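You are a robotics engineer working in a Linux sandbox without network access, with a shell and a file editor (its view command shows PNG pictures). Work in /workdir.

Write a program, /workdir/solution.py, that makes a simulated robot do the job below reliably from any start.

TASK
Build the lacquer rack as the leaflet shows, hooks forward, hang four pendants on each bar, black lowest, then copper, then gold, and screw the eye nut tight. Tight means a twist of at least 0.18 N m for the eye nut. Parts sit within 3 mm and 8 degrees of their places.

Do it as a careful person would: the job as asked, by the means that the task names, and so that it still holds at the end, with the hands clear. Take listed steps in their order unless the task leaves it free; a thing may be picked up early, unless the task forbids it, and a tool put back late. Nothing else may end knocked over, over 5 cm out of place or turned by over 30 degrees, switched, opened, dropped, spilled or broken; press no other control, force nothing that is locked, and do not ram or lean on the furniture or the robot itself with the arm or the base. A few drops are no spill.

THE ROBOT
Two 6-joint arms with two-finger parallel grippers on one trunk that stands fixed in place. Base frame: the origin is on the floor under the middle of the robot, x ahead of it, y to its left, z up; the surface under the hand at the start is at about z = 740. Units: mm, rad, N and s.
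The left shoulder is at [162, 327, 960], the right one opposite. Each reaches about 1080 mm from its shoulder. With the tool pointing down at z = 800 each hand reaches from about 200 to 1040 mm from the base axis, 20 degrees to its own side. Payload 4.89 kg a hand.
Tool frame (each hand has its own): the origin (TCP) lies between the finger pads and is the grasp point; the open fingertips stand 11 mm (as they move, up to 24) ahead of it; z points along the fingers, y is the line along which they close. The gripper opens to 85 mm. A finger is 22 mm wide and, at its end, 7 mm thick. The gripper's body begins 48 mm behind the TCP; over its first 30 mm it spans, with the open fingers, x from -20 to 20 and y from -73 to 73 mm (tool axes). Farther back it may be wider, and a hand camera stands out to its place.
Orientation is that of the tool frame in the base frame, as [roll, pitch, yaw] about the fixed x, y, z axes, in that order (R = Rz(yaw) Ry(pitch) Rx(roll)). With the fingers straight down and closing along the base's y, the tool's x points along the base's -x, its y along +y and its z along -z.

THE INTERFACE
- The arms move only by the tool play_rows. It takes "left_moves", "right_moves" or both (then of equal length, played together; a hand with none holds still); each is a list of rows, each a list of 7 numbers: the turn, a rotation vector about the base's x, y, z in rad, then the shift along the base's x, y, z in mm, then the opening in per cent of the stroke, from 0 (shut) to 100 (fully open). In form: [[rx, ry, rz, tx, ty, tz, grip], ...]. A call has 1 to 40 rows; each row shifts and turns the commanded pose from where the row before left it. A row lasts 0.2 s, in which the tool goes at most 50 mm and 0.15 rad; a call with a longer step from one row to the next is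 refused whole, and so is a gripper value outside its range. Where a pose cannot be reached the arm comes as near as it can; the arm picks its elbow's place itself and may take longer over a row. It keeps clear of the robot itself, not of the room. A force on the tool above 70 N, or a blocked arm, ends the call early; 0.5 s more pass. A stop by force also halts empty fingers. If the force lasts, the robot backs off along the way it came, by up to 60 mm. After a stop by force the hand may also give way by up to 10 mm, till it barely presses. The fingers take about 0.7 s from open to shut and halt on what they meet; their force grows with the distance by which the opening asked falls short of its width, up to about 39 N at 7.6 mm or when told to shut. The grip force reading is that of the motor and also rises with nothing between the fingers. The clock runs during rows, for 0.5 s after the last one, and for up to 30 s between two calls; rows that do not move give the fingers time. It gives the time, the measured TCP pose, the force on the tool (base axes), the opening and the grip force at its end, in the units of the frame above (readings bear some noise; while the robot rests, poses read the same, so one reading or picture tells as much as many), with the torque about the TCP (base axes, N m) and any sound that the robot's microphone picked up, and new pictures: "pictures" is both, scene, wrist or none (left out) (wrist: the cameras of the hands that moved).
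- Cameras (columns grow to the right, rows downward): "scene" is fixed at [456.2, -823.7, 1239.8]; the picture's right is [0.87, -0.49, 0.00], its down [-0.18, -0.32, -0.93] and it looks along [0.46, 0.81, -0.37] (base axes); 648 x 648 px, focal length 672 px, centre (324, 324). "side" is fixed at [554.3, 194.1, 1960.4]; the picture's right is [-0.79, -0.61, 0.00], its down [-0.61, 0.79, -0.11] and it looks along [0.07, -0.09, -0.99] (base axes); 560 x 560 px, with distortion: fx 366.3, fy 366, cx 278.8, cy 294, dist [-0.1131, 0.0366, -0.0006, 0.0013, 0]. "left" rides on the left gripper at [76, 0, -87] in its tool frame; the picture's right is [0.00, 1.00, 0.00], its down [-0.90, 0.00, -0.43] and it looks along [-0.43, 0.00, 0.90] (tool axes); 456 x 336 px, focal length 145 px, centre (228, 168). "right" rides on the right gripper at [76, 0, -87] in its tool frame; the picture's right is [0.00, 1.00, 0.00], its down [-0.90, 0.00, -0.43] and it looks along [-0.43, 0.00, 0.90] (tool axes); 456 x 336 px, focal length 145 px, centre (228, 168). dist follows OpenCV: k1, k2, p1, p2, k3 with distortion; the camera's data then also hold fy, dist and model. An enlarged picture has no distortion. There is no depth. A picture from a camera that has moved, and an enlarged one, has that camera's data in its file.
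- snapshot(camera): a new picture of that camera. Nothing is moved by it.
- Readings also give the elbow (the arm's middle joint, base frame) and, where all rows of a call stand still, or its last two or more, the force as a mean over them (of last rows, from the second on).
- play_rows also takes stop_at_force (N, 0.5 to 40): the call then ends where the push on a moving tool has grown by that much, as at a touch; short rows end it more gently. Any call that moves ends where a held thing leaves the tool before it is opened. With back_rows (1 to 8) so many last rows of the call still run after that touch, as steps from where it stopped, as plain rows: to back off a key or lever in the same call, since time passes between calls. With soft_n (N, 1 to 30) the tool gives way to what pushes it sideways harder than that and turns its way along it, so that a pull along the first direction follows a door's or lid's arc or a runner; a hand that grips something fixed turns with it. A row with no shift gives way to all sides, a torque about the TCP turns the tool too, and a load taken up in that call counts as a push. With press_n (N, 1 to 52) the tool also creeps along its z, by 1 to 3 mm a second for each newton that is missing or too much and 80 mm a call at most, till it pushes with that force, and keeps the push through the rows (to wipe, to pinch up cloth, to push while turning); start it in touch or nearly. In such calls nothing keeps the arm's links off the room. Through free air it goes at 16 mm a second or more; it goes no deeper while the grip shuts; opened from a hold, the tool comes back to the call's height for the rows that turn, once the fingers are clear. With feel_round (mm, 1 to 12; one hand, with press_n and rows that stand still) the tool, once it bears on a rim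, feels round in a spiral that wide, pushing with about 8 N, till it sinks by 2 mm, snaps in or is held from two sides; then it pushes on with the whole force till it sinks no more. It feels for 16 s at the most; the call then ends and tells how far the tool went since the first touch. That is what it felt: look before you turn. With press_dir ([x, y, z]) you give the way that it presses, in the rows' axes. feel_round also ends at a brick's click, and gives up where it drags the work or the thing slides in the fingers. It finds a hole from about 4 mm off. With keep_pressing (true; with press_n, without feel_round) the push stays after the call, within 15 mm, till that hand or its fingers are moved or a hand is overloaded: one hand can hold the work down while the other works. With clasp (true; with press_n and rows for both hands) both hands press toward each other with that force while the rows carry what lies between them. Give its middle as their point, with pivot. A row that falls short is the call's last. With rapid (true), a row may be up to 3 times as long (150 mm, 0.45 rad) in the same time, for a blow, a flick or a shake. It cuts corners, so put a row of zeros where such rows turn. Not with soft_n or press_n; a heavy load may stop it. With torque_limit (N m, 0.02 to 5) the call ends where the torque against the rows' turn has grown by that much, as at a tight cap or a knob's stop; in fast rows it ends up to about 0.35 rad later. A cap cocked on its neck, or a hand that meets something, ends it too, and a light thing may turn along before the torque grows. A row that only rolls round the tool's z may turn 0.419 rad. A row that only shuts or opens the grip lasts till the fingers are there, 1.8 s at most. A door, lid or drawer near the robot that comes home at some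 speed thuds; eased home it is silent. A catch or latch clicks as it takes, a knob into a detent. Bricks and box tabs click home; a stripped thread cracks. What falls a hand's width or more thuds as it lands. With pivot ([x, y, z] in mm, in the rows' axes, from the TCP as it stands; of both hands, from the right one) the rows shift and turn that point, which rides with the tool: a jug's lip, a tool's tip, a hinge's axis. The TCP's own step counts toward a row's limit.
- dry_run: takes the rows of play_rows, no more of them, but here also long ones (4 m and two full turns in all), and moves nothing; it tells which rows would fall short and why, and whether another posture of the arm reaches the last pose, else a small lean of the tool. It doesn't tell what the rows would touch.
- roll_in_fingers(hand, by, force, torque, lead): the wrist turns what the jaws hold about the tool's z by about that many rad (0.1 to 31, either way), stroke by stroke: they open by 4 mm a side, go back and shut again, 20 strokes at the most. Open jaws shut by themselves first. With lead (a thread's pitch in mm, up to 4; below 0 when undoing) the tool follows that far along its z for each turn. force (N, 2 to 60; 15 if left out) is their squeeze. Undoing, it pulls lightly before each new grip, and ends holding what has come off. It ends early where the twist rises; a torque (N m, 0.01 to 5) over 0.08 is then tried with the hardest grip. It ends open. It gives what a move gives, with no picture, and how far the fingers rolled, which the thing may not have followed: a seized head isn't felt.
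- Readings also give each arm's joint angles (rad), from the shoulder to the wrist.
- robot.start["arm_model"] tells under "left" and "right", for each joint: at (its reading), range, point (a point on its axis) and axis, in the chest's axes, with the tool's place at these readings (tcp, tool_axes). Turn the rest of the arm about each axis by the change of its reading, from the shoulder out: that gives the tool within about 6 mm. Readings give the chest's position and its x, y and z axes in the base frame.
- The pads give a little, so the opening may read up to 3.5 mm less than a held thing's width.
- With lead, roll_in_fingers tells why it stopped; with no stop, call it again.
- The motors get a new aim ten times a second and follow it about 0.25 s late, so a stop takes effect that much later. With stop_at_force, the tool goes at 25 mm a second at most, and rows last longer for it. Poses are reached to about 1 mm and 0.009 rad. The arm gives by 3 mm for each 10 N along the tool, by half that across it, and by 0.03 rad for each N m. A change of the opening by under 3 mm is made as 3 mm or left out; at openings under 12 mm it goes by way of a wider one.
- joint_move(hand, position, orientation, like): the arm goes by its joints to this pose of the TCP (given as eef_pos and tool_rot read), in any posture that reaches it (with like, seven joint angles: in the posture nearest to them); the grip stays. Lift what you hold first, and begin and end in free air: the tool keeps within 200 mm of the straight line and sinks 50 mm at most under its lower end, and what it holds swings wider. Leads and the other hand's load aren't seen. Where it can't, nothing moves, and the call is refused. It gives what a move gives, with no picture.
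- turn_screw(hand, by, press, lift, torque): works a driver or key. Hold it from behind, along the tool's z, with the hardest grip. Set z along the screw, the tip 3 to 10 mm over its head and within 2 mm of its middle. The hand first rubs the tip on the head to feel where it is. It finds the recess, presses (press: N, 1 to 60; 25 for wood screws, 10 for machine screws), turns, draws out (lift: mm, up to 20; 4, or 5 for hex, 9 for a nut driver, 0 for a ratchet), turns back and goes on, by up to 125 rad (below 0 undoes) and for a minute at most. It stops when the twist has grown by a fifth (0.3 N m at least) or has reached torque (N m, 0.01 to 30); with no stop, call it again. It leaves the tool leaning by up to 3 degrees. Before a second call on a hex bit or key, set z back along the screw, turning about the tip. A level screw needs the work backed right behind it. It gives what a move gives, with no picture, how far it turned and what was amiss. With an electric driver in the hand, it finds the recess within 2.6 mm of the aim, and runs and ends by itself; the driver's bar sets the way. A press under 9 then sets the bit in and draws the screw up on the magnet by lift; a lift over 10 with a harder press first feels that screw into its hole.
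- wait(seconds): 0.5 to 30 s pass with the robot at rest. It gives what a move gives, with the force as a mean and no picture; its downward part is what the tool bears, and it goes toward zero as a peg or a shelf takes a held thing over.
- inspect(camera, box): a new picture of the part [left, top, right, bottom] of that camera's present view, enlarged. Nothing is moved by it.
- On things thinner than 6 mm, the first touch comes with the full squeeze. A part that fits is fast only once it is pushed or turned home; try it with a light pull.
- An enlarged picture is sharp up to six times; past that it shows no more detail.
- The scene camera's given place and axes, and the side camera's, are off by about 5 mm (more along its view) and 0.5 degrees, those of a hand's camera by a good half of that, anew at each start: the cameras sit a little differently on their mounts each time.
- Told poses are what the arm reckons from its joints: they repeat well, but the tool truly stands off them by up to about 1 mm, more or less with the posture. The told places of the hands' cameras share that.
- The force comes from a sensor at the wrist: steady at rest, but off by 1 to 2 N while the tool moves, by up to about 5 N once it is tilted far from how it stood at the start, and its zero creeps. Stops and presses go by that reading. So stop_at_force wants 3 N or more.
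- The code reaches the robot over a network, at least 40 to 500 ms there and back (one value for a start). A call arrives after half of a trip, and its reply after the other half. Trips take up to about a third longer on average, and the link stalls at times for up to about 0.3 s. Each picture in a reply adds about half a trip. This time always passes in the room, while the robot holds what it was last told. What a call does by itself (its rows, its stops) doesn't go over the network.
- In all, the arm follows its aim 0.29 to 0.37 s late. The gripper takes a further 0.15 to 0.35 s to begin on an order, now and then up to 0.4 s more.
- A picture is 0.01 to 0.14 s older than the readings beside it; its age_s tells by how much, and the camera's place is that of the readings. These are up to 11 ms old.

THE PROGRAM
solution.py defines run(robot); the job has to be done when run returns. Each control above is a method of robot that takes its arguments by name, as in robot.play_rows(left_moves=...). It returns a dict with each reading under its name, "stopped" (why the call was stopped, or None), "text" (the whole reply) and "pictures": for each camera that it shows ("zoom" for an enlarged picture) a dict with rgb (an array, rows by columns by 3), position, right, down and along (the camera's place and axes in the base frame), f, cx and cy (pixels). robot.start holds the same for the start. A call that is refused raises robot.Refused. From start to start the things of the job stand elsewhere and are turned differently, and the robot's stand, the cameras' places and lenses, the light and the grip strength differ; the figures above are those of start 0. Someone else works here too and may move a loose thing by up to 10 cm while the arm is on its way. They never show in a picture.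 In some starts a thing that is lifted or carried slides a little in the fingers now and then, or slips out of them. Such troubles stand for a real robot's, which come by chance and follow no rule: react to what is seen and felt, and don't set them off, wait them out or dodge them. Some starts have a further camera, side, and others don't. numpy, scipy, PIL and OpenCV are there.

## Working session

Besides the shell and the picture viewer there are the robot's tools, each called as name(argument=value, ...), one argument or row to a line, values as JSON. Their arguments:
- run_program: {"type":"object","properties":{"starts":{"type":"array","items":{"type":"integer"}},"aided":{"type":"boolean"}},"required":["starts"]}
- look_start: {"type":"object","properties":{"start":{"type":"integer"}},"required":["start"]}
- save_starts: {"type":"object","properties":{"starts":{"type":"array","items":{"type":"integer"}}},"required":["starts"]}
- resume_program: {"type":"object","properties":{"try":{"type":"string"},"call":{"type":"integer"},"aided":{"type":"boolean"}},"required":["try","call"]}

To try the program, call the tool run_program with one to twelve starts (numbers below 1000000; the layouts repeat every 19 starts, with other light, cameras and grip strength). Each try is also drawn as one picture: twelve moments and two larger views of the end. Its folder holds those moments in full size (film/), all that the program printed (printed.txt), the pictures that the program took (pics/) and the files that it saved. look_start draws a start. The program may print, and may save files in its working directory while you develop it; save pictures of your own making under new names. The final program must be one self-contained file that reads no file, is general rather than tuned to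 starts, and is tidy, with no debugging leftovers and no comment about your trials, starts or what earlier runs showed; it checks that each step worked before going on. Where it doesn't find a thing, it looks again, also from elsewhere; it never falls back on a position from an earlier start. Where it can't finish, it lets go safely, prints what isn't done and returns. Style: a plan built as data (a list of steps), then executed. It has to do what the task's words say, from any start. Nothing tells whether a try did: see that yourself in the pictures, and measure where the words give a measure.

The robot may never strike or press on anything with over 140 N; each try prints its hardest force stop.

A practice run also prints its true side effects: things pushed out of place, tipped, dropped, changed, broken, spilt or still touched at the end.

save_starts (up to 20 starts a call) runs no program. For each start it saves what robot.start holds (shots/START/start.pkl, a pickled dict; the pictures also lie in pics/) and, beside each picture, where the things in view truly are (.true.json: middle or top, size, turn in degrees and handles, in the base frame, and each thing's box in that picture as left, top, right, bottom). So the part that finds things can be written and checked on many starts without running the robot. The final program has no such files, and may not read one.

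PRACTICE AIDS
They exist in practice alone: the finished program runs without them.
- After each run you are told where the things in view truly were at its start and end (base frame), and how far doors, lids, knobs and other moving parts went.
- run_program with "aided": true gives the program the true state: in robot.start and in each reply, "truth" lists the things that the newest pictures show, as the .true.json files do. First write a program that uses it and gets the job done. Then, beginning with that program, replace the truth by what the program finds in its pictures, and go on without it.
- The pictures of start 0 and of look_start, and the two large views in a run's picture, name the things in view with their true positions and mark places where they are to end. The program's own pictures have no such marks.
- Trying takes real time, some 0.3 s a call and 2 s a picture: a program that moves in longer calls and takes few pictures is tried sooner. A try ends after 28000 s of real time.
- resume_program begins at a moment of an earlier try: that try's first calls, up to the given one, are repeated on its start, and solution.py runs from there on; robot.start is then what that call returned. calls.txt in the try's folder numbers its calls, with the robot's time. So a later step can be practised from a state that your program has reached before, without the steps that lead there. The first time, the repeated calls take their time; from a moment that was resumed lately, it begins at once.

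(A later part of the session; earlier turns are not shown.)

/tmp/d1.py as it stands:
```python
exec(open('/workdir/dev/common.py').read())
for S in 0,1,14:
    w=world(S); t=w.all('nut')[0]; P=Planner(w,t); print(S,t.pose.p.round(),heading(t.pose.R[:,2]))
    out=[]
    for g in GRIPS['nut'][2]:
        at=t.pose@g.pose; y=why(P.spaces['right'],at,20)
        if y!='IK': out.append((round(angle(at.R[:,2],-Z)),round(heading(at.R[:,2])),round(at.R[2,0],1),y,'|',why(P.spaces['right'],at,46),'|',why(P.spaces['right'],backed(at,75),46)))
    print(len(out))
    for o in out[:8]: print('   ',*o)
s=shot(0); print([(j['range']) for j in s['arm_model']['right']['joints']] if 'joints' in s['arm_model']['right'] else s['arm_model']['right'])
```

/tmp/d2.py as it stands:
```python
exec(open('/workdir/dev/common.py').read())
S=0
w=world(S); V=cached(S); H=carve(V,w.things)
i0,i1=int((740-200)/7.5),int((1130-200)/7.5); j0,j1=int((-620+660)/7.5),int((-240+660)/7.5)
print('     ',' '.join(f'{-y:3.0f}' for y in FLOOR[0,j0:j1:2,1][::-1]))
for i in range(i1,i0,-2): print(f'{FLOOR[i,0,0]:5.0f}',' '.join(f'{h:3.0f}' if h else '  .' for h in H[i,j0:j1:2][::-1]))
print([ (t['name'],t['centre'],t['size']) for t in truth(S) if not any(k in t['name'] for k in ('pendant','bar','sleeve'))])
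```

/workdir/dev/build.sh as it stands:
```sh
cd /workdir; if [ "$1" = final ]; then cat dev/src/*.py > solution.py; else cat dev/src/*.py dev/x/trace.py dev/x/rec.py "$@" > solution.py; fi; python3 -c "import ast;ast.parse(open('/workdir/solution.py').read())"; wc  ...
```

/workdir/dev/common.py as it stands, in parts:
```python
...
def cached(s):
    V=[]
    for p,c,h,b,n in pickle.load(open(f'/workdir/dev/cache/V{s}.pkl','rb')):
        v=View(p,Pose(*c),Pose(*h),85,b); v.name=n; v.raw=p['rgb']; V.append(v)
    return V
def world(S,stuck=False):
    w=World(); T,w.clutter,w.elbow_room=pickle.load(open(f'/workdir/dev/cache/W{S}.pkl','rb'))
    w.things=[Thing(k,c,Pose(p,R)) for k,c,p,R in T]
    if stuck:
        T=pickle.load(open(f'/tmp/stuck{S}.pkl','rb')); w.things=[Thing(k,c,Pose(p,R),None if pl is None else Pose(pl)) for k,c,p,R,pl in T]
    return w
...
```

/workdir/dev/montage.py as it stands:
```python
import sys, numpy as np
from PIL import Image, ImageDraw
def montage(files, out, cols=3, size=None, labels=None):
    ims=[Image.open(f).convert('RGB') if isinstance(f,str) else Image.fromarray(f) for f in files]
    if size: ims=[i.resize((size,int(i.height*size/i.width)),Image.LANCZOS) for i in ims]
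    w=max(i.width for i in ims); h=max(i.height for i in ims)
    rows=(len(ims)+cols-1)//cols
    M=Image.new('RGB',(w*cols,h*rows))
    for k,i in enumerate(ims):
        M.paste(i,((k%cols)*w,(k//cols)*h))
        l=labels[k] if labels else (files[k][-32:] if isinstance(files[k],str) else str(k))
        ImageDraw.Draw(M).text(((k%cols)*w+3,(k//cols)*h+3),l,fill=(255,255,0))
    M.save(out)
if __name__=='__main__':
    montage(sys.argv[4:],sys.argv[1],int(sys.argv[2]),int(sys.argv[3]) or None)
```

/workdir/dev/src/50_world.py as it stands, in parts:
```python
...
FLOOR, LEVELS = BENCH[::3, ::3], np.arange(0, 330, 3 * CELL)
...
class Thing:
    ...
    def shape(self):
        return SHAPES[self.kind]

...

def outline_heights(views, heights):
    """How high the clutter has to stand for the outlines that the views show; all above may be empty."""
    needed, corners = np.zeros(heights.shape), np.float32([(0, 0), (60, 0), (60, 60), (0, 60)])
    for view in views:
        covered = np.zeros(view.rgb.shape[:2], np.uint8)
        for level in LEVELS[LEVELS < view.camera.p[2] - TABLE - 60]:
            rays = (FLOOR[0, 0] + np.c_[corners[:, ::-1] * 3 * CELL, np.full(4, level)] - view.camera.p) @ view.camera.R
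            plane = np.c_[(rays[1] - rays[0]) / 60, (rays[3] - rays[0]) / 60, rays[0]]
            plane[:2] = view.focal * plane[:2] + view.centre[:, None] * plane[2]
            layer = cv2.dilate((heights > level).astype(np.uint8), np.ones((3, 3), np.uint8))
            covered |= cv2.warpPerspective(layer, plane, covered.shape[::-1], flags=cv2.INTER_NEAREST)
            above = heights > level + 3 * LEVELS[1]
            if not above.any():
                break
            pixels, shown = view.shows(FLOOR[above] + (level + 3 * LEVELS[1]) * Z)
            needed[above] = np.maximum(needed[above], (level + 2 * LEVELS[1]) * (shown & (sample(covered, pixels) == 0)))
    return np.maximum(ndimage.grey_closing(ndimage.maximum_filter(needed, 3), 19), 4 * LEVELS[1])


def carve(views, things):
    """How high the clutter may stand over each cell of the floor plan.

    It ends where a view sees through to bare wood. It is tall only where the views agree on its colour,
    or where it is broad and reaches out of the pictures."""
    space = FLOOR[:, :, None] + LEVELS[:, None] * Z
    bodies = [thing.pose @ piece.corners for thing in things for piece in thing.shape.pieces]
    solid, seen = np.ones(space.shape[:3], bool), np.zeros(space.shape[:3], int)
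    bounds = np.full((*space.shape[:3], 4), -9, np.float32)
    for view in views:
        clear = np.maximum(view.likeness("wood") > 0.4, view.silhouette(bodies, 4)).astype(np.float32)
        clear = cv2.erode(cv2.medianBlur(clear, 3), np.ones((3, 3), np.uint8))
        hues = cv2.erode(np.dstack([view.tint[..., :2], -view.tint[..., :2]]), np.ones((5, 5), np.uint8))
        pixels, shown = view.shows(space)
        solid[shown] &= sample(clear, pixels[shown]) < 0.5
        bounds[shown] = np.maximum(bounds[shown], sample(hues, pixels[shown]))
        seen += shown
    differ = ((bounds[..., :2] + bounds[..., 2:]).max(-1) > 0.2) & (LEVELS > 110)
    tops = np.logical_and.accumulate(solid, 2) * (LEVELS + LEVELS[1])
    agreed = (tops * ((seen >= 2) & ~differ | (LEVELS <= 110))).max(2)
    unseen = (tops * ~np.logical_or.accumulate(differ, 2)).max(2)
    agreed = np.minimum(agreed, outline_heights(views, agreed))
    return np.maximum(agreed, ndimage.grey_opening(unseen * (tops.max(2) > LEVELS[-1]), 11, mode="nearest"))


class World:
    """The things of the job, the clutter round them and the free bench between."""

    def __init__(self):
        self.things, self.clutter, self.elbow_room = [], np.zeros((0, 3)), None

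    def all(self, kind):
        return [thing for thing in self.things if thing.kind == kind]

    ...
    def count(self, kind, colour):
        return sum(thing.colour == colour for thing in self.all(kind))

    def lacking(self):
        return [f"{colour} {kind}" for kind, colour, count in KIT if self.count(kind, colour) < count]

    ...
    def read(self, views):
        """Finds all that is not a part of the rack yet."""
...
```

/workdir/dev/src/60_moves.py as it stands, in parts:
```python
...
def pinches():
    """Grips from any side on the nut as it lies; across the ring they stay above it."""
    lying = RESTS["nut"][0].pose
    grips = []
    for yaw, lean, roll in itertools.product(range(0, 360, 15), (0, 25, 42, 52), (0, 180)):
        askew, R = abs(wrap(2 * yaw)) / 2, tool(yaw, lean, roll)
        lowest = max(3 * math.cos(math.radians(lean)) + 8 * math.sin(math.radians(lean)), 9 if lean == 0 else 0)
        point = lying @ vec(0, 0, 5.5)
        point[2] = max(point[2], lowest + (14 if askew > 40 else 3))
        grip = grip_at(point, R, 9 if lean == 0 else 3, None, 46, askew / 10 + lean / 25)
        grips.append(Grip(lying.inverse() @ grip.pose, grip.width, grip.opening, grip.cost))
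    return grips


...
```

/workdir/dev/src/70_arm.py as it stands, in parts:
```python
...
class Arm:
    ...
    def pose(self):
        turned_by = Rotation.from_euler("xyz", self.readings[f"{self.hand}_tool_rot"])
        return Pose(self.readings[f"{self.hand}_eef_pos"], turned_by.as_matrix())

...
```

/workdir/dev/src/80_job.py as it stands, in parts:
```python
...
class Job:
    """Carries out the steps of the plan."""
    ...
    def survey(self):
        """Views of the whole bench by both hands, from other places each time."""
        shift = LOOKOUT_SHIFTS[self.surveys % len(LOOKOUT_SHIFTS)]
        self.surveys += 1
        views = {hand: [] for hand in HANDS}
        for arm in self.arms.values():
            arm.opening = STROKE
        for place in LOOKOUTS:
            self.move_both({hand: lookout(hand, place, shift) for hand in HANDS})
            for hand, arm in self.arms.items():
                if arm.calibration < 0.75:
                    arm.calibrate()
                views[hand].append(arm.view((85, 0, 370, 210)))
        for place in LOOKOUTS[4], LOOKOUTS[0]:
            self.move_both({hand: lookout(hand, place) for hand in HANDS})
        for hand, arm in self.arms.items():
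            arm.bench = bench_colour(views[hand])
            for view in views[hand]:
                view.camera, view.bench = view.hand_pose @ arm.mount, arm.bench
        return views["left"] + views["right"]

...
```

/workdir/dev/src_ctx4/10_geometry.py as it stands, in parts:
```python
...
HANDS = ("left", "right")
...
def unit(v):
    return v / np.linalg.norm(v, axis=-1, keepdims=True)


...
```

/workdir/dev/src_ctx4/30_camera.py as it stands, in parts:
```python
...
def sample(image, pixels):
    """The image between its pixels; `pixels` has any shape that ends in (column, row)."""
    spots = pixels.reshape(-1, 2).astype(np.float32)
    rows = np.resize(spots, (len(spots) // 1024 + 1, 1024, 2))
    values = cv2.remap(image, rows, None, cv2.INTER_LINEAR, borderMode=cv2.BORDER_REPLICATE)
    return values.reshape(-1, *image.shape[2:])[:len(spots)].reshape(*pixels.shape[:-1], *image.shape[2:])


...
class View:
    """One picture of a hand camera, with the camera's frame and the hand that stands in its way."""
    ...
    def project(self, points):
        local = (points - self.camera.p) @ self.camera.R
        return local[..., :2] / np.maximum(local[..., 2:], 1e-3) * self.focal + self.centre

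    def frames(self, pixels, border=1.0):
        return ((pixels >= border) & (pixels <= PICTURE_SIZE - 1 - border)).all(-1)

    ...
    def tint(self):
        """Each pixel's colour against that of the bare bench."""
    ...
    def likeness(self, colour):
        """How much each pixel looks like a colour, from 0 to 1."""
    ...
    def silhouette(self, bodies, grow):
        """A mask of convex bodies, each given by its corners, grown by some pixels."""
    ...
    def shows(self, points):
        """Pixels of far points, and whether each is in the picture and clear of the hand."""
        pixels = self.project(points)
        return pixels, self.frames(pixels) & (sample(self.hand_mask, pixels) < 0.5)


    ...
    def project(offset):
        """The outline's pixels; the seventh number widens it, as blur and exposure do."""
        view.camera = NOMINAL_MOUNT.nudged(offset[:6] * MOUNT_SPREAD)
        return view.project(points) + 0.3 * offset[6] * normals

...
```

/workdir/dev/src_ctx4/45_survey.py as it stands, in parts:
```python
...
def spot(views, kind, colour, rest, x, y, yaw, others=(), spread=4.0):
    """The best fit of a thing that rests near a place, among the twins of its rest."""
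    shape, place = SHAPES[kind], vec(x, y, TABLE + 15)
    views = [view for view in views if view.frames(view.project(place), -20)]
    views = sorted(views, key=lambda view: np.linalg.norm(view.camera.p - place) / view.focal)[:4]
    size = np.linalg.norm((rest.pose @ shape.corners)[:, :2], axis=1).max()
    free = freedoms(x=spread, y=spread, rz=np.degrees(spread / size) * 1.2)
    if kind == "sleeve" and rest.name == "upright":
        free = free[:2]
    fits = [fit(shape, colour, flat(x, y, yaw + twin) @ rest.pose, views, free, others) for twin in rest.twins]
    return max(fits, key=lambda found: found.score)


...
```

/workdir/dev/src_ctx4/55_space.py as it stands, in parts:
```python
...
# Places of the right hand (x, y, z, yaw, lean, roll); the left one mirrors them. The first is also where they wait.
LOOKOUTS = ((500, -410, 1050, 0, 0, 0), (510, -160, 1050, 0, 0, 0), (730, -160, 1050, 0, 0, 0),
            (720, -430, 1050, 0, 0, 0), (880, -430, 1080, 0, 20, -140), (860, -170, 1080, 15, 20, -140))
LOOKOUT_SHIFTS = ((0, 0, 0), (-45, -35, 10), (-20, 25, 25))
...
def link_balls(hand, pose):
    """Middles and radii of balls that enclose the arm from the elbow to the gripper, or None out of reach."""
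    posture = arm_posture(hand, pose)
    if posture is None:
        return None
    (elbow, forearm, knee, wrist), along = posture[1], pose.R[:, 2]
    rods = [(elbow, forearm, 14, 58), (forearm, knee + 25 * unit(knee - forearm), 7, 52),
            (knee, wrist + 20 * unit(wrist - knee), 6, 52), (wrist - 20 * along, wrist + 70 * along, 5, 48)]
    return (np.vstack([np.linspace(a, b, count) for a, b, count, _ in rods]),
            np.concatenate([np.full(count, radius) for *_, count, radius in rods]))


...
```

```bash
cd /workdir; export OMP_NUM_THREADS=1 OPENBLAS_NUM_THREADS=1; python3 - <<'EOF'
def sub(path, a, b):
    s=open(path).read(); assert s.count(a)>=1,(path,a); open(path,'w').write(s.replace(a,b,1))
w='/workdir/dev/src/50_world.py'
s=open(w).read(); a=s.index('def outline_heights'); b=s.index('class World')
s=s[:a]+'''def carve(views, things):
    """How high the clutter may stand over each cell of the floor plan.

    It ends where a view sees through to bare wood. It is tall only where the views agree on its colour,
    or where it is broad and reaches out of the pictures. Flat lines of sight only serve to compare colours."""
    space = FLOOR[:, :, None] + LEVELS[:, None] * Z
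    bodies = [thing.pose @ piece.corners for thing in things for piece in thing.shape.pieces]
    solid, seen = np.ones(space.shape[:3], bool), np.zeros(space.shape[:3], int)
    from_above, from_anywhere = np.full((2, *space.shape[:3], 4), -9, np.float32)
    for view in views:
        known = view.silhouette(bodies, 4)
        clear = cv2.erode(cv2.medianBlur(np.maximum(view.likeness("wood") > 0.4, known), 3), np.ones((3, 3), np.uint8))
        hues = cv2.erode(np.dstack([view.tint[..., :2], -view.tint[..., :2]]), np.ones((5, 5), np.uint8))
        pixels, shown = view.shows(space)
        steep = shown & (unit(space - view.camera.p)[..., 2] < -0.55)
        shown &= steep | (LEVELS < 200) & (sample(known, pixels) < 0.5)
        solid[steep] &= sample(clear, pixels[steep]) < 0.5
        for bounds, chosen in ((from_above, steep), (from_anywhere, shown)):
            bounds[chosen] = np.maximum(bounds[chosen], sample(hues, pixels[chosen]))
        seen += steep
    clash_above, clash = ((bounds[..., :2] + bounds[..., 2:]).max(-1) > 0.2 for bounds in (from_above, from_anywhere))
    tops = np.logical_and.accumulate(solid, 2) * (LEVELS + LEVELS[1])
    agreed = (tops * ((seen >= 2) & ~clash | (LEVELS < 70))).max(2)
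    unseen = (tops * ~np.logical_or.accumulate(clash_above & (LEVELS > 110), 2)).max(2)
    return np.maximum(agreed, ndimage.grey_opening(unseen * (unseen > 180), 11, mode="nearest"))


'''+s[b:]
open(w,'w').write(s)
sp='/workdir/dev/src/55_space.py'
sub(sp,'''LOOKOUTS = ((500, -410, 1050, 0, 0, 0), (510, -160, 1050, 0, 0, 0), (730, -160, 1050, 0, 0, 0),
            (720, -430, 1050, 0, 0, 0), (880, -430, 1080, 0, 20, -140), (860, -170, 1080, 15, 20, -140))''',
'''LOOKOUTS = ((500, -410, 1050, 0, 0, 0), (510, -160, 1050, 0, 0, 0), (680, -190, 1050, 75, 45, 0),
            (730, -160, 1050, 0, 0, 0), (720, -430, 1050, 0, 0, 0), (880, -430, 1080, 0, 20, -140),
            (860, -170, 1080, 15, 20, -140))''')
sub(sp,'''    rods = [(elbow, forearm, 14, 58), (forearm, knee + 25 * unit(knee - forearm), 7, 52),
            (knee, wrist + 20 * unit(wrist - knee), 6, 52), (wrist - 20 * along, wrist + 70 * along, 5, 48)]
''','''    side, step = unit(knee - forearm), unit(wrist - knee)
    rods = [(elbow, forearm, 14, 45), (forearm - 20 * side, knee + 10 * side, 8, 44),
            (knee - 12 * step, wrist + 12 * step, 6, 44), (wrist - 20 * along, wrist + 70 * along, 5, 44)]
''')
sub('/workdir/dev/src/80_job.py','for place in LOOKOUTS[4], LOOKOUTS[0]:','for place in LOOKOUTS[-2], LOOKOUTS[0]:')
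EOF
cat > dev/x/survey_only.py <<'EOF'


_vi = View.__init__
def _new_vi(self, picture, *a, **k): _vi(self, picture, *a, **k); self.picture = picture
View.__init__ = _new_vi
def _run(robot):
    job = Job(robot); V = job.survey(); n = len(V) // 2
    _pickle.dump([({k: v.picture[k] for k in ('rgb', 'f', 'cx', 'cy')}, (v.camera.p, v.camera.R), (v.hand_pose.p, v.hand_pose.R), v.bench, HANDS[i // n]) for i, v in enumerate(V)], open('V.pkl', 'wb'))
EOF
bash dev/build.sh dev/x/survey_only.py; cat /tmp/t6.py; ls runs | tail -3
```

```text
1801 solution.py
exec(open('/workdir/dev/common.py').read())
import collections
for s in map(int,sys.argv[1:]):
    t=time.time(); V=cached(s); W=World(); W.read(V)
    print(s,dict(collections.Counter(t.kind for t in W.things)),len(W.clutter),f'{time.time()-t:.0f}s')
    pickle.dump(([(t.kind,t.colour,t.pose.p,t.pose.R) for t in W.things],W.clutter,W.elbow_room),open(f'dev/cache/W{s}.pkl','wb'))
    H=np.zeros((134,176)); i=((W.clutter[:,:2]-(200,-660))/7.5).round().astype(int); np.maximum.at(H,(i[:,0],i[:,1]),W.clutter[:,2]-735)
    H[(W.elbow_room==0)&(H==0)]=330
    im=cv2.applyColorMap((H/330*255).clip(0,255).astype('u1'),cv2.COLORMAP_TURBO); im=cv2.resize(im,None,fx=3,fy=3,interpolation=0)[:400,:528][::-1,::-1]
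    m=cv2.imread(f'/tmp/mos{s}.png'); mask=cv2.resize((H>0).astype('u1'),None,fx=3,fy=3,interpolation=0)[:400,:528][::-1,::-1]>0
    m[mask]=(m[mask]*.3+im[mask]*.7).astype('u1'); cv2.putText(m,str(s),(5,20),0,.7,(0,255,255),2); cv2.imwrite(f'/tmp/cl{s}.png',m)
014_start6
015_start6
016_start6
```

run_program(
  starts=[0,1,14,7],
  aided=true,
)

```text
start 0: the program ran to its end; ended at 37 s after 25 calls; force stops 0; side effects: none; picture: runs/017_start0/film.png
truly, at the start (base frame, mm): rack foot middle [852.0, -2.0, 859.0], turned -95.0 degrees; spacer sleeve middle [750.0, 42.0, 767.0], turned -110.0 degrees; hook bar middle [634.0, 40.0, 748.0], turned -61.0 degrees; black fan pendant middle [755.0, 185.0, 770.0], turned -90.0 degrees; black fan pendant middle [791.0, -225.0, 770.0], turned -90.0 degrees; black fan pendant middle [863.0, 185.0, 770.0], turned -90.0 degrees; black fan pendant middle [899.0, -225.0, 770.0], turned -90.0 degrees; spacer sleeve middle [928.0, 324.0, 767.0], turned -149.0 degrees; hook bar middle [962.0, -11.0, 748.0], turned -90.0 degrees; copper fan pendant middle [755.0, -225.0, 770.0], turned -90.0 degrees; copper fan pendant middle [827.0, 185.0, 770.0], turned -90.0 degrees; copper fan pendant middle [863.0, -225.0, 770.0], turned -90.0 degrees; copper fan pendant middle [935.0, 185.0, 770.0], turned -90.0 degrees; spacer sleeve middle [645.0, -109.0, 767.0], turned -8.0 degrees; hook bar middle [1024.0, -20.0, 748.0], turned -90.0 degrees; gold fan pendant middle [791.0, 185.0, 770.0], turned -90.0 degrees
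truly, at the end (base frame, mm): rack foot middle [852.0, -2.0, 859.0], turned -95.0 degrees; spacer sleeve middle [750.0, 42.0, 767.0], turned -110.0 degrees; hook bar middle [634.0, 40.0, 748.0], turned -61.0 degrees; black fan pendant middle [755.0, 185.0, 770.0], turned -90.0 degrees; black fan pendant middle [791.0, -225.0, 770.0], turned -90.0 degrees; black fan pendant middle [863.0, 185.0, 770.0], turned -90.0 degrees; black fan pendant middle [899.0, -225.0, 770.0], turned -90.0 degrees; spacer sleeve middle [928.0, 324.0, 767.0], turned -149.0 degrees; hook bar middle [962.0, -11.0, 748.0], turned -90.0 degrees; copper fan pendant middle [755.0, -225.0, 770.0], turned -90.0 degrees; copper fan pendant middle [827.0, 185.0, 770.0], turned -90.0 degrees; copper fan pendant middle [863.0, -225.0, 770.0], turned -90.0 degrees; copper fan pendant middle [935.0, 185.0, 770.0], turned -90.0 degrees; spacer sleeve middle [645.0, -109.0, 767.0], turned -8.0 degrees; hook bar middle [1024.0, -20.0, 748.0], turned -90.0 degrees; gold fan pendant middle [791.0, 185.0, 770.0], turned -90.0 degrees
[25 calls, wall 46 s, cpu 1 s, began 15:27:27]

start 1: the program ran to its end; ended at 32 s after 25 calls; force stops 0; side effects: none; picture: runs/017_start1/film.png
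truly, at the start (base frame, mm): rack foot middle [802.0, -78.0, 859.0], turned -87.0 degrees; spacer sleeve middle [664.0, 66.0, 767.0], turned 180.0 degrees; hook bar middle [633.0, -156.0, 748.0], turned -99.0 degrees; black fan pendant middle [705.0, 85.0, 770.0], turned -90.0 degrees; black fan pendant middle [741.0, -325.0, 770.0], turned -90.0 degrees; black fan pendant middle [813.0, 85.0, 770.0], turned -90.0 degrees; black fan pendant middle [849.0, -325.0, 770.0], turned -90.0 degrees; spacer sleeve middle [685.0, 169.0, 767.0], turned 82.0 degrees; hook bar middle [903.0, -150.0, 748.0], turned -89.0 degrees; copper fan pendant middle [705.0, -325.0, 770.0], turned -90.0 degrees; copper fan pendant middle [777.0, 85.0, 770.0], turned -90.0 degrees; copper fan pendant middle [813.0, -325.0, 770.0], turned -90.0 degrees; copper fan pendant middle [885.0, 85.0, 770.0], turned -90.0 degrees; spacer sleeve middle [1002.0, -386.0, 767.0], turned -94.0 degrees; hook bar middle [974.0, -120.0, 748.0], turned -90.0 degrees; gold fan pendant middle [741.0, 85.0, 770.0], turned -90.0 degrees
truly, at the end (base frame, mm): rack foot middle [802.0, -78.0, 859.0], turned -87.0 degrees; spacer sleeve middle [664.0, 66.0, 767.0], turned 180.0 degrees; hook bar middle [633.0, -156.0, 748.0], turned -99.0 degrees; black fan pendant middle [705.0, 85.0, 770.0], turned -90.0 degrees; black fan pendant middle [741.0, -325.0, 770.0], turned -90.0 degrees; black fan pendant middle [813.0, 85.0, 770.0], turned -90.0 degrees; black fan pendant middle [849.0, -325.0, 770.0], turned -90.0 degrees; spacer sleeve middle [685.0, 169.0, 767.0], turned 82.0 degrees; hook bar middle [903.0, -150.0, 748.0], turned -89.0 degrees; copper fan pendant middle [705.0, -325.0, 770.0], turned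 -90.0 degrees; copper fan pendant middle [777.0, 85.0, 770.0], turned -90.0 degrees; copper fan pendant middle [813.0, -325.0, 770.0], turned -90.0 degrees; copper fan pendant middle [885.0, 85.0, 770.0], turned -90.0 degrees; spacer sleeve middle [1002.0, -386.0, 767.0], turned -94.0 degrees; hook bar middle [974.0, -120.0, 748.0], turned -90.0 degrees; gold fan pendant middle [741.0, 85.0, 770.0], turned -90.0 degrees
[25 calls, wall 41 s, cpu 1 s, began 15:27:27]

start 14: the program ran to its end; ended at 33 s after 25 calls; force stops 0; side effects: none; picture: runs/017_start14/film.png
truly, at the start (base frame, mm): rack foot middle [835.0, 36.0, 859.0], turned -74.0 degrees; spacer sleeve middle [947.0, 365.0, 767.0], turned -69.0 degrees; hook bar middle [701.0, 13.0, 748.0], turned -98.0 degrees; black fan pendant middle [755.0, 185.0, 770.0], turned -90.0 degrees; black fan pendant middle [791.0, -225.0, 770.0], turned -90.0 degrees; black fan pendant middle [863.0, 185.0, 770.0], turned -90.0 degrees; black fan pendant middle [899.0, -225.0, 770.0], turned -90.0 degrees; spacer sleeve middle [848.0, 253.0, 767.0], turned -75.0 degrees; hook bar middle [954.0, -35.0, 748.0], turned -89.0 degrees; copper fan pendant middle [755.0, -225.0, 770.0], turned -90.0 degrees; copper fan pendant middle [827.0, 185.0, 770.0], turned -90.0 degrees; copper fan pendant middle [863.0, -225.0, 770.0], turned -90.0 degrees; copper fan pendant middle [935.0, 185.0, 770.0], turned -90.0 degrees; spacer sleeve middle [794.0, -130.0, 767.0], turned 76.0 degrees; hook bar middle [1024.0, -20.0, 748.0], turned -90.0 degrees; gold fan pendant middle [791.0, 185.0, 770.0], turned -90.0 degrees
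truly, at the end (base frame, mm): rack foot middle [835.0, 36.0, 859.0], turned -74.0 degrees; spacer sleeve middle [947.0, 365.0, 767.0], turned -69.0 degrees; hook bar middle [701.0, 13.0, 748.0], turned -98.0 degrees; black fan pendant middle [755.0, 185.0, 770.0], turned -90.0 degrees; black fan pendant middle [791.0, -225.0, 770.0], turned -90.0 degrees; black fan pendant middle [863.0, 185.0, 770.0], turned -90.0 degrees; black fan pendant middle [899.0, -225.0, 770.0], turned -90.0 degrees; spacer sleeve middle [848.0, 253.0, 767.0], turned -75.0 degrees; hook bar middle [954.0, -35.0, 748.0], turned -89.0 degrees; copper fan pendant middle [755.0, -225.0, 770.0], turned -90.0 degrees; copper fan pendant middle [827.0, 185.0, 770.0], turned -90.0 degrees; copper fan pendant middle [863.0, -225.0, 770.0], turned -90.0 degrees; copper fan pendant middle [935.0, 185.0, 770.0], turned -90.0 degrees; spacer sleeve middle [794.0, -130.0, 767.0], turned 76.0 degrees; hook bar middle [1024.0, -20.0, 748.0], turned -90.0 degrees; gold fan pendant middle [791.0, 185.0, 770.0], turned -90.0 degrees
[25 calls, wall 42 s, cpu 1 s, began 15:27:27]

start 7: the program ran to its end; ended at 33 s after 25 calls; force stops 0; side effects: none; picture: runs/017_start7/film.png
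truly, at the start (base frame, mm): rack foot middle [660.0, -83.0, 859.0], turned -89.0 degrees; spacer sleeve middle [563.0, 48.0, 767.0], turned -118.0 degrees; hook bar middle [491.0, -136.0, 748.0], turned 91.0 degrees; black fan pendant middle [555.0, 135.0, 770.0], turned -90.0 degrees; black fan pendant middle [591.0, -275.0, 770.0], turned -90.0 degrees; black fan pendant middle [663.0, 135.0, 770.0], turned -90.0 degrees; black fan pendant middle [699.0, -275.0, 770.0], turned -90.0 degrees; spacer sleeve middle [649.0, 63.0, 767.0], turned 55.0 degrees; hook bar middle [761.0, -70.0, 748.0], turned -90.0 degrees; copper fan pendant middle [555.0, -275.0, 770.0], turned -90.0 degrees; copper fan pendant middle [627.0, 135.0, 770.0], turned -90.0 degrees; copper fan pendant middle [663.0, -275.0, 770.0], turned -90.0 degrees; copper fan pendant middle [735.0, 135.0, 770.0], turned -90.0 degrees; spacer sleeve middle [673.0, -211.0, 767.0], turned -41.0 degrees; hook bar middle [824.0, -70.0, 748.0], turned -90.0 degrees; gold fan pendant middle [591.0, 135.0, 770.0], turned -90.0 degrees
truly, at the end (base frame, mm): rack foot middle [660.0, -83.0, 859.0], turned -89.0 degrees; spacer sleeve middle [563.0, 48.0, 767.0], turned -118.0 degrees; hook bar middle [491.0, -136.0, 748.0], turned 91.0 degrees; black fan pendant middle [555.0, 135.0, 770.0], turned -90.0 degrees; black fan pendant middle [591.0, -275.0, 770.0], turned -90.0 degrees; black fan pendant middle [663.0, 135.0, 770.0], turned -90.0 degrees; black fan pendant middle [699.0, -275.0, 770.0], turned -90.0 degrees; spacer sleeve middle [649.0, 63.0, 767.0], turned 55.0 degrees; hook bar middle [761.0, -70.0, 748.0], turned -90.0 degrees; copper fan pendant middle [555.0, -275.0, 770.0], turned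 -90.0 degrees; copper fan pendant middle [627.0, 135.0, 770.0], turned -90.0 degrees; copper fan pendant middle [663.0, -275.0, 770.0], turned -90.0 degrees; copper fan pendant middle [735.0, 135.0, 770.0], turned -90.0 degrees; spacer sleeve middle [673.0, -211.0, 767.0], turned -41.0 degrees; hook bar middle [824.0, -70.0, 748.0], turned -90.0 degrees; gold fan pendant middle [591.0, 135.0, 770.0], turned -90.0 degrees
[25 calls, wall 43 s, cpu 1 s, began 15:27:27]
```

```bash
cd /workdir; export OMP_NUM_THREADS=1 OPENBLAS_NUM_THREADS=1; mkdir -p dev/cache_old; cp dev/cache/* dev/cache_old/; for s in 0 1 14 7; do cp runs/017_start$s/V.pkl dev/cache/V$s.pkl; done; cat > dev/mkworld.py <<'EOF'
exec(open('/workdir/dev/common.py').read())
for s in map(int,sys.argv[1:]):
    t=time.time(); V=cached(s); W=World(); W.read(V)
    print(s,W.lacking(),len(W.clutter),f'{time.time()-t:.0f}s',end='; ')
    pickle.dump(([(t.kind,t.colour,t.pose.p,t.pose.R) for t in W.things],W.clutter,W.elbow_room),open(f'/workdir/dev/cache/W{s}.pkl','wb'))
EOF
python3 dev/mkworld.py 0 1 & python3 dev/mkworld.py 14 7; wait; echo; cat >> /tmp/d2.py <<'EOF'
montage([V[2].raw,V[9].raw,cached(1)[2].raw,cached(1)[9].raw],'/workdir/dev/v/m1.png',2,None,None)
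EOF
python3 /tmp/d2.py; python3 /tmp/d1.py
```

```text
0 [] 13585 9s; 1 ['gold nut'] 15072 9s; 14 [] 14911 8s; 7 [] 18599 9s; 
      248 262 278 292 308 322 338 352 368 382 398 412 428 442 458 472 488 502 518 532 548 562 578 592 608 622
 1130   .   .   .   .   .   .   .   .  90  75 225 330 330 330 330 330 330 330 330 330 330 330 330 330 330 330
 1115   .   .   .   .   .   .   .   . 105  90 225 330 330 330 330 330 330 330 330 330 330 330 330 330 330 330
 1100   .   .   .   .   .   .   .   . 120 105 225 225 330 330 330 330 330 330 330 330 330 330 330 330 330 330
 1085   .   .   .   .   .   .   .   . 112 128 225 225 330 330 330 330 330 330 330 330 330 330 330 330 330 330
 1070   .   .   .   .   .   .   .   .  90 142 225 225 330 330 330 330 330 330 330 330 330 330 330 330 330 330
 1055   .   .   .   .   .   .   .   .  68 150 225 225 330 330 330 330 330 330 330 330 330 330 330 330 330 330
 1040   .   .   .   .   .   .   .   .   .   .   .   8   .   .   .   .   .   .   .   .   .   .   .   .   .   .
 1025   .   .   .   .   .   .   .   .   .  45  45  38  22   .   .   .   .   .   .   .   .   .   .   .   .   .
 1010   .   .   .   .   .   .   .   .  52  75  75  60  45  30   .   .   .   .   .   .   .   .   .   .   .   .
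  995   .   .   .   .   .   .   .  45  75 105  98  82  60  45  22   .   .   .   .   .   .   .   .   .   .   .
  980   .   .   .   .   .   .   .  60  98 128 112  98  75  45  22   .   .   .  22   .   .   .  15   .   .  38
  965   .   .   .   .   .   .   .  60 105 150 128  98  75  52  22   .   .   .  38   .   .  75   .   .   .  60
  950   .   .   .   .   .   .   .   . 105 150 128  98  68  45   .   .   .   .   .   .   .   .   .   .   .   .
  935   .   .   .   .   .   .   .   .  75 135 120  90  60   .   .   .   .   .   .   .   .   .   .   .   .   .
  920   .   .   .   .   .   .   .   .   .   .   .   .   .   .   .   .   .   .   .   .   .   .   .   .   .   .
  905   .   .   .   .   .   .   .   .   .   .   .   .   .   .   .   .   .   .   .   .  68  68  75  75  52   8
  890   .   .   .   .   .   .   .   .   .   .   .   .   .   .   .   .   .   .   .  75  75  75  75  75  75  68
  875   .   .   .   .   .   .   .   .   .   .   .   .   .   .   .   .   .   .  75 135 105  75  75  75  75  75
  860   .   .   .   .   .   .   .   .  75  75  75  75   .   .   .   .   .   .  82  98  98  75  75  75  82  75
  845   .   .   .   .   .   .  82  75  75  75  75  75  75   .   .   .   .   .  75  75  75  75  75  75  75  75
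  830   .   .   .   .   .  75  90  90  75  75  75  75  75  75   .   .   .   .  90 135  75  75 150  75  75  75
  815   .   .   .   .   .  75 105  75  90  82  75  75  75  75   .   .   .   . 158  90  90  75  75 142 120  98
  800   .   .   .   .   .  75 105  75  98  75  75 188  75  75  75   .   .   .  82 112  98  75  75 120  75  82
  785   .   .   .   .   .  75 105  98  75  90  82  75  75  75   .   .   .   .   .  75  82  82  75  75  75   .
  770   .   .   .   .   .   .  98  98  90  75  75  75  75   .   .   .   .   .   .   .   .   .  15   .   .   .
  755   .   .   .   .   .   .   .  98  75  75  75  75   .   .   .   .   .   .   .   .   .   .   .   .   .   .
[('rack foot', [852.0, -2.0, 859.0], [160.0, 110.0, 238.0])]
0 [1090. -275.  756.] -63.79539315793206
16
    42 -19 -0.7 tip=14.0 arm=-44.2 hand=-0.3 | arm=-44.2 hand=-0.4 | arm=-3.6
    42 -19 0.7 tip=14.0 arm=-44.2 hand=3.9 | arm=-44.2 hand=-0.4 | arm=-3.6
    52 -19 -0.8 tip=13.5 arm=-48.2 hand=-0.7 | arm=-48.2 hand=-5.0 | arm=-48.1 hand=8.2
    52 -19 0.8 tip=13.5 arm=-48.2 hand=-0.7 | arm=-48.2 hand=-5.0 | arm=-48.1
    42 -4 -0.7 tip=14.0 arm=-43.8 hand=7.4 | arm=-43.8 hand=4.8 | arm=-25.6
    52 -4 -0.8 tip=13.5 arm=-47.0 hand=-0.2 | arm=-47.0 hand=-0.2 | arm=-44.4 hand=12.3
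    42 11 -0.7 tip=14.0 arm=-22.5 hand=12.2 | arm=-22.5 hand=11.1 | arm=-23.6 hand=8.7
    52 11 -0.8 tip=13.5 arm=-42.0 hand=13.0 | arm=-42.0 hand=11.6 | arm=-48.1 hand=-1.3Traceback (most recent call last):
  File "/tmp/d1.py", line 3, in <module>
    w=world(S); t=w.all('nut')[0]; P=Planner(w,t); print(S,t.pose.p.round(),heading(t.pose.R[:,2]))
                  ~~~~~~~~~~~~^^^
IndexError: list index out of range
```

View /workdir/dev/v/m1.png

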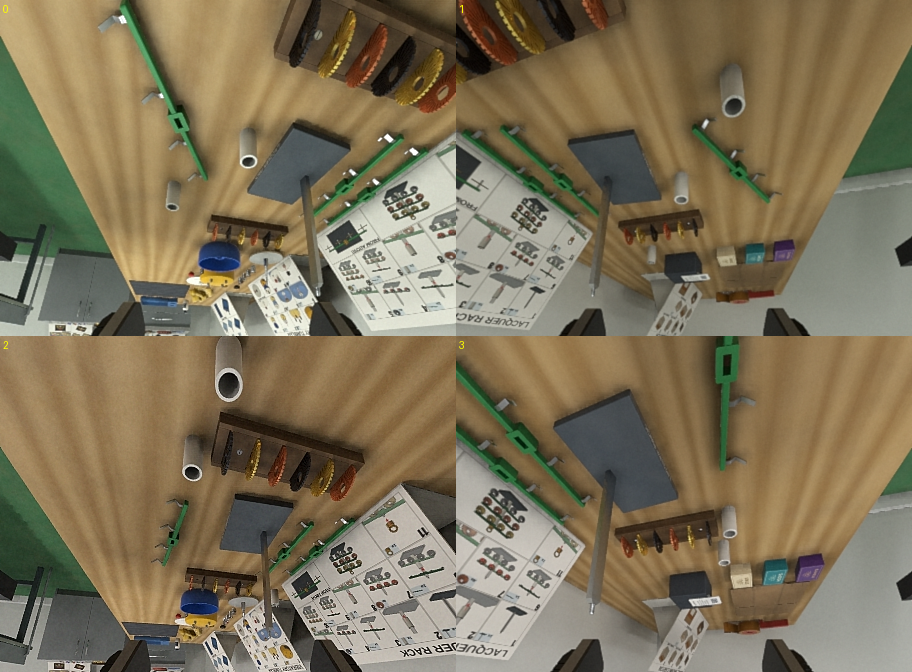

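```bash
cd /workdir; export OMP_NUM_THREADS=1 OPENBLAS_NUM_THREADS=1; python3 - <<'EOF'
def sub(path, a, b):
    s=open(path).read(); assert s.count(a)>=1,(path,a); open(path,'w').write(s.replace(a,b,1))
w='/workdir/dev/src/50_world.py'
sub(w,'''        solid[steep] &= sample(clear, pixels[steep]) < 0.5
''','''        solid[shown] &= sample(clear, pixels[shown]) < 0.5
''')
sub(w,'''    agreed = (tops * ((seen >= 2) & ~clash | (LEVELS < 70))).max(2)''','''    agreed = (tops * np.logical_and.accumulate((seen >= 2) & ~clash | (LEVELS < 70), 2)).max(2)''')
sub(w,"seen += steep","seen += shown")
sub('/workdir/dev/src/45_survey.py','''if view.frames(view.project(place), -20)]''','''if view.frames(view.project(place), -20) and unit(view.camera.p - place)[2] > 0.5]''')
m='/workdir/dev/src/60_moves.py'
sub(m,"(0, 25, 42, 52), (0, 180))","(0, 25, 33, 38, 42, 52), (0, 180))")
EOF
python3 dev/mkworld.py 0 1 & python3 dev/mkworld.py 14 7; wait; echo; sed -i 's/^montage.*//; s/^S=0/S=int(sys.argv[1]); dx,dy=(0,0) if S==0 else (-50,-100)/; s/^i0,i1.*/i0,i1=int((740+dx-200)\/7.5),int((1130+dx-200)\/7.5); j0,j1=int((-520+dy+660)\/7.5),int((-290+dy+660)\/7.5)/' /tmp/d2.py;  python3 /tmp/d2.py 0 > /tmp/a; python3 /tmp/d2.py 1 > /tmp/b; paste /tmp/a /tmp/b | head -27; sed -i 's/for o in out\[:8\]/for o in sorted(out,key=lambda o:-min([float(x.split("=")[1]) for x in (o[5]+" "+o[7]).split() if "=" in x]+[15]))[:5]/' /tmp/d1.py; python3 /tmp/d1.py | cut -c1-150 | head -18
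```

```text
0 [] 14184 9s; 1 [] 17349 8s; 14 [] 13504 9s; 7 [] 17148 9s; 
      300 315 330 345 360 375 390 405 420 435 450 465 480 495 510 525	      398 412 428 442 458 472 488 502 518 532 548 562 578 592 608 622
 1130   .   .   .   .   .  75 188 330 330 330 330 330 330 180 180 330	 1078   .   .   .   .   . 195 188 330 330 330 330 330 330  75 330 330
 1115   .   .   .   .   .  98 188 202 202 202 202 188 180 202 292 330	 1062   .   .   .   .   . 188 202 188 188 188 188 188  75  75 330 330
 1100   .   .   .   .   . 180 202 188 202 195 188 202 202 142 292 330	 1048   .   .   .   .   . 188 188 188 188 188 188 188  75  75 330 330
 1085   .   .   .   .   . 150 202 188 188 188 188 202 202 150 292 330	 1032   .   .   .   .   . 188 188 188 188 188 188 188  75 172 330 330
 1070   .   .   .   .   . 128 202 188 188 202 188 188 202 150 292 330	 1018   .   .   .   .   . 188 188 188 188 188 188 188 172 202 330 330
 1055   .   .   .   .   . 105 188 202 188 188 188 188 202 172 292 330	 1002   .   .   .   .   . 188 188 188 188 202 202 202 202 202 330 330
 1040   .   .   .   .   .   .   .   8   .   .   .   .   .   .   .   .	  988   .   .   .   .   .   .   .  22   8   .   .   .   .   .   .   .
 1025   .   .   .   .   .  30  38  30  22  15   .   .   .   .   .   .	  972   .   .   .   .   .   .  90  98  75  22   .   .   .   .   .   .
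 1010   .   .   .   .  38  60  52  45  38  30  15   .   .   .   .   .	  958   .   .   .   .  38 142 172  45  38  38  22   .   .   .   .   .
  995   .   .   .   .  60  68  60  52  38  30  22   .   .   .   .   .	  942   .   .   .   .  52 202 202  52 195  52  30   .   .   .   .   .
  980   .   .   .   .  75  75  75 105  90  60  30   .   .   .   8   .	  928   .   .   .   .  75 202  75 202  52  45  30  15   .   .   8  22
  965   .   .   .  38  82 128 135  52  38  30  22   .   .   .  38   .	  912   .   .   .   .  90  90 202  45  38  30  30   8   .   .  45  22
  950   .   .   .   .  82  75  52  45  38  30  22   .   .   .   .   .	  898   .   .   .   .   .  52  45  45  60  45  30   .   .   .   .   .
  935   .   .   .   .   .  52  52  45  38  30   .   .   .   .   .   .	  882   .   .   .   .   .  75  75  75  60  38   .   .   .   .   .   .
  920   .   .   .   .   .   .   .   .   .   .   .   .   .   .   .   .	  868   .   .   .   .   .   .   .   .   .   .   .   .   .   .   .   .
  905   .   .   .   .   .   .   .   .   .   .   .   .   .   .   .   .	  852   .   .   .   .   .   .   .   .   .   .   .   .   .   .   .   .
  890   .   .   .   .   .   .   .   .   .   .   .   .   .   .   .  68	  838   .   .   .   .   .   .   .   .   .   .   .   .   .   .   .  82
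  875   .   .   .   .   .   .   .   .   .   .   .   .   .   .   .  75	  822   .   .   .   .   .  75  75   .   .   .   .   .   .   .   .  75
  860   .   .   .   .  82  82  75  75  75   .   .   .   .   .  82  75	  808   .   .   .   .  90  75  75  75  75   .   .   .   .   .  82  75
  845   .   .  75  75  75  75  75  75  75  75   .   .   .   .  82  75	  792   .   .  75  90  75  82  75  75  75  75   .   .   .   .  75  75
  830   .   .  75  90  75  75  75  75  75  75   .   .   .   .  90  82	  778   .   .  75  75  90  75  75  82  75  75  75   .   .   .  90  75
  815   .   .  75  75  82  90  75  75  75  75  75   .   .   .  90  90	  762   .   .  75  75  98  82  90  82  75  75  75  30   .   .   .  75
  800   .   .  75  75  75  90  75  75  75  75  75   .   .   .   .  82	  748   .   .  75  75  98  90  90  82  75  75  75   .   .   .   .  98
  785   .   . 105  75  75  90  82  75  75  75  75   .   .   .   .   .	  732   .   . 105  75  98  90  90  82  75  75  75   .   .   .   .   .
  770   .   .   .  98  98  75  82  75  75  75   .   .   .   .   .   .	  718   .   .   .  75  98  90  75  75  75  75   .   .   .   .   .   .
  755   .   .   .   .  75  75  75  75  75   .   .   .   .   .   .   .	  702   .   .   .   .  90  82  75  75  75   .   .   .   .   .   .   .
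0 [1090. -275.  756.] -63.94530337130171
26
    38 11 -0.6 tip=14.0 hand=12.4 | hand=10.9 | 
    33 11 -0.5 tip=14.0 hand=12.4 | hand=10.6 | 
    42 11 -0.7 tip=14.0 arm=14.3 hand=12.4 | arm=14.3 hand=11.1 | hand=8.6
    33 -4 -0.5 tip=14.0 hand=11.4 | hand=6.2 | 
    38 -4 -0.6 tip=14.0 hand=11.2 | hand=5.4 | 
1 [1110. -382.  756.] -167.55911861893466
27
    38 -3 -0.6 tip=7.5 arm=-2.2 hand=-6.3 | tip=9.6 arm=-2.2 hand=-6.0 | hand=-0.7
    38 12 -0.6 tip=7.5 arm=-6.5 hand=-0.4 | tip=9.6 arm=-6.5 hand=-2.4 | arm=4.6 hand=-4.5
    38 12 0.6 tip=7.5 arm=-6.5 hand=-0.4 | tip=9.6 arm=-6.5 hand=-2.4 | arm=4.6 hand=-4.5
    42 -3 -0.7 tip=7.2 arm=7.3 hand=-7.8 | tip=9.2 arm=7.3 hand=-6.9 | hand=2.3
    42 12 -0.7 tip=7.2 arm=-9.1 hand=-0.4 | tip=9.2 arm=-9.1 hand=-3.4 | arm=-5.4 hand=-4.7
14 [1051. -282.  756.] 168.0181916991869
68
    25 3 -0.4 tip=8.6 hand=14.7 | tip=11.1 hand=12.5 | 
    25 18 -0.4 tip=8.6 | tip=11.1 hand=12.1 | 
```

```bash
cd /workdir; export OMP_NUM_THREADS=1 OPENBLAS_NUM_THREADS=1; sed -i 's/seen += shown/seen += steep/' dev/src/50_world.py; python3 dev/mkworld.py 0 & python3 dev/mkworld.py 1; wait; echo; cat > /tmp/d3.py <<'EOF'
exec(open('/workdir/dev/common.py').read())
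S=1
w=world(S); V=cached(S); H=carve(V,w.things)
i0,i1=int((900-200)/7.5),int((1160-200)/7.5); j0,j1=int((-520+660)/7.5),int((-300+660)/7.5)
print('     ',' '.join(f'{-y:3.0f}' for y in FLOOR[0,j0:j1,1][::-1]))
for i in range(i1,i0,-2): print(f'{FLOOR[i,0,0]:5.0f}',' '.join(f'{h:3.0f}' if h else '  .' for h in H[i,j0:j1][::-1]))
montage([cv2.resize(v.raw,None,fx=1.7,fy=1.7) for v in V[-2:]],'/workdir/dev/v/m1.png',2,None,None)
EOF
python3 /tmp/d3.py
```

```text
1 [] 14981 8s; 0 [] 14196 8s; 
      308 315 322 330 338 345 352 360 368 375 382 390 398 405 412 420 428 435 442 450 458 465 472 480 488 495 502 510 518 525
 1160 330 330 330 330   .   .   .   .   .   .   .   .   .   .   .   .   .   .   .   .  75  75  75  75  75  75 330 330 330 330
 1145 105 105  98  90   .   .   .   .   .   .   .   .   .   .   .   .   .   .   .   .  75  75  75  75  75  75 330 330 330 330
 1130 128 120 112  82   .   .   .   .   .   .   .   .   .   .   .   .   .   .   .   .   .  75  75  75  75  75 330 330 330 330
 1115 142 135 105 128   .   .   .   .   .   .   .   .   .   .   .   .   .   .   .   .   .  75  75  75  75  75 330 330 330 330
 1100 158 150  38  30   .   .   .   .   .   .   .   .   .   .   .   .   .   .   .   .   . 188 188 188 188 188 330 330 330 330
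 1085  45  45  38  30   .   .   .   .   .   .   .   .   .   .   .   .   .   .   .   .   . 188 188 188 188 188 330 330 330 330
 1070  52  45  38  30   .   .   .   .   .   .   .   .   .   .   .   .   .   .   .   .   . 188 188 188 188 188 188 188 188 188
 1055  52  45  45  38   .   .   .   .   .   .   .   .   .   .   .   .   .   .   .   .   . 188 188 188 188 188 188 188 188 188
 1040  60  52 128  82   .   .   .   .   .   .   .   .   .   .   .   .   .   .   .   .   . 188 188 188 188 188 188 188 188 188
 1025  82  75  68  60   .   .   .   .   .   .   .   .   .   .   .   .   .   .   .   .   .  90 188 188 188 188 188 188 188 188
 1010  60  52  45  30   .   .   .   .   .   .   .   .   .   .   .   .   .   .   .   .   .  82 188 188 188 188 188 188 188 188
  995   .   .   .   .   .   .   .   .   .   .   .   .   .   .   .   .   .   .   .   .   .   .   .   .   8   .  75  75  75  75
  980   .   .   .   .   .   .   .   .   .   .   .   .   .   .   .   .   .   .   .   .   .   .   .   .  52  60  75  52  45  30
  965   .   .   .   .   .   .   .   .   .   .   .   .   .   .   .   .   .   .   .   .   .   .  75  75  75  75  75  75  75  30
  950   .   .   .   .   .   .   .   .   .   .   .   .   .   .   .   .   .   .   .  38  45  75  75  75  75  52  52  45  30  30
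  935   .   .   .   .   .   .   .   .   .   .   .   .   .   .   .   .   .   .   .  52  68  68  82  82  45  68  82  82  68  45
  920   .   .   .   .   .   .   .   .   .   .   .   .   .   .   .   .   .   .   .  75  82  98  82  82  98  98  98  60  60  38
  905   .   .   .   .   .   .   .   .   .   .   .   .   .   .   .   .   .   .   .   .   . 112 112  52  52  45  45  38  38  38
```

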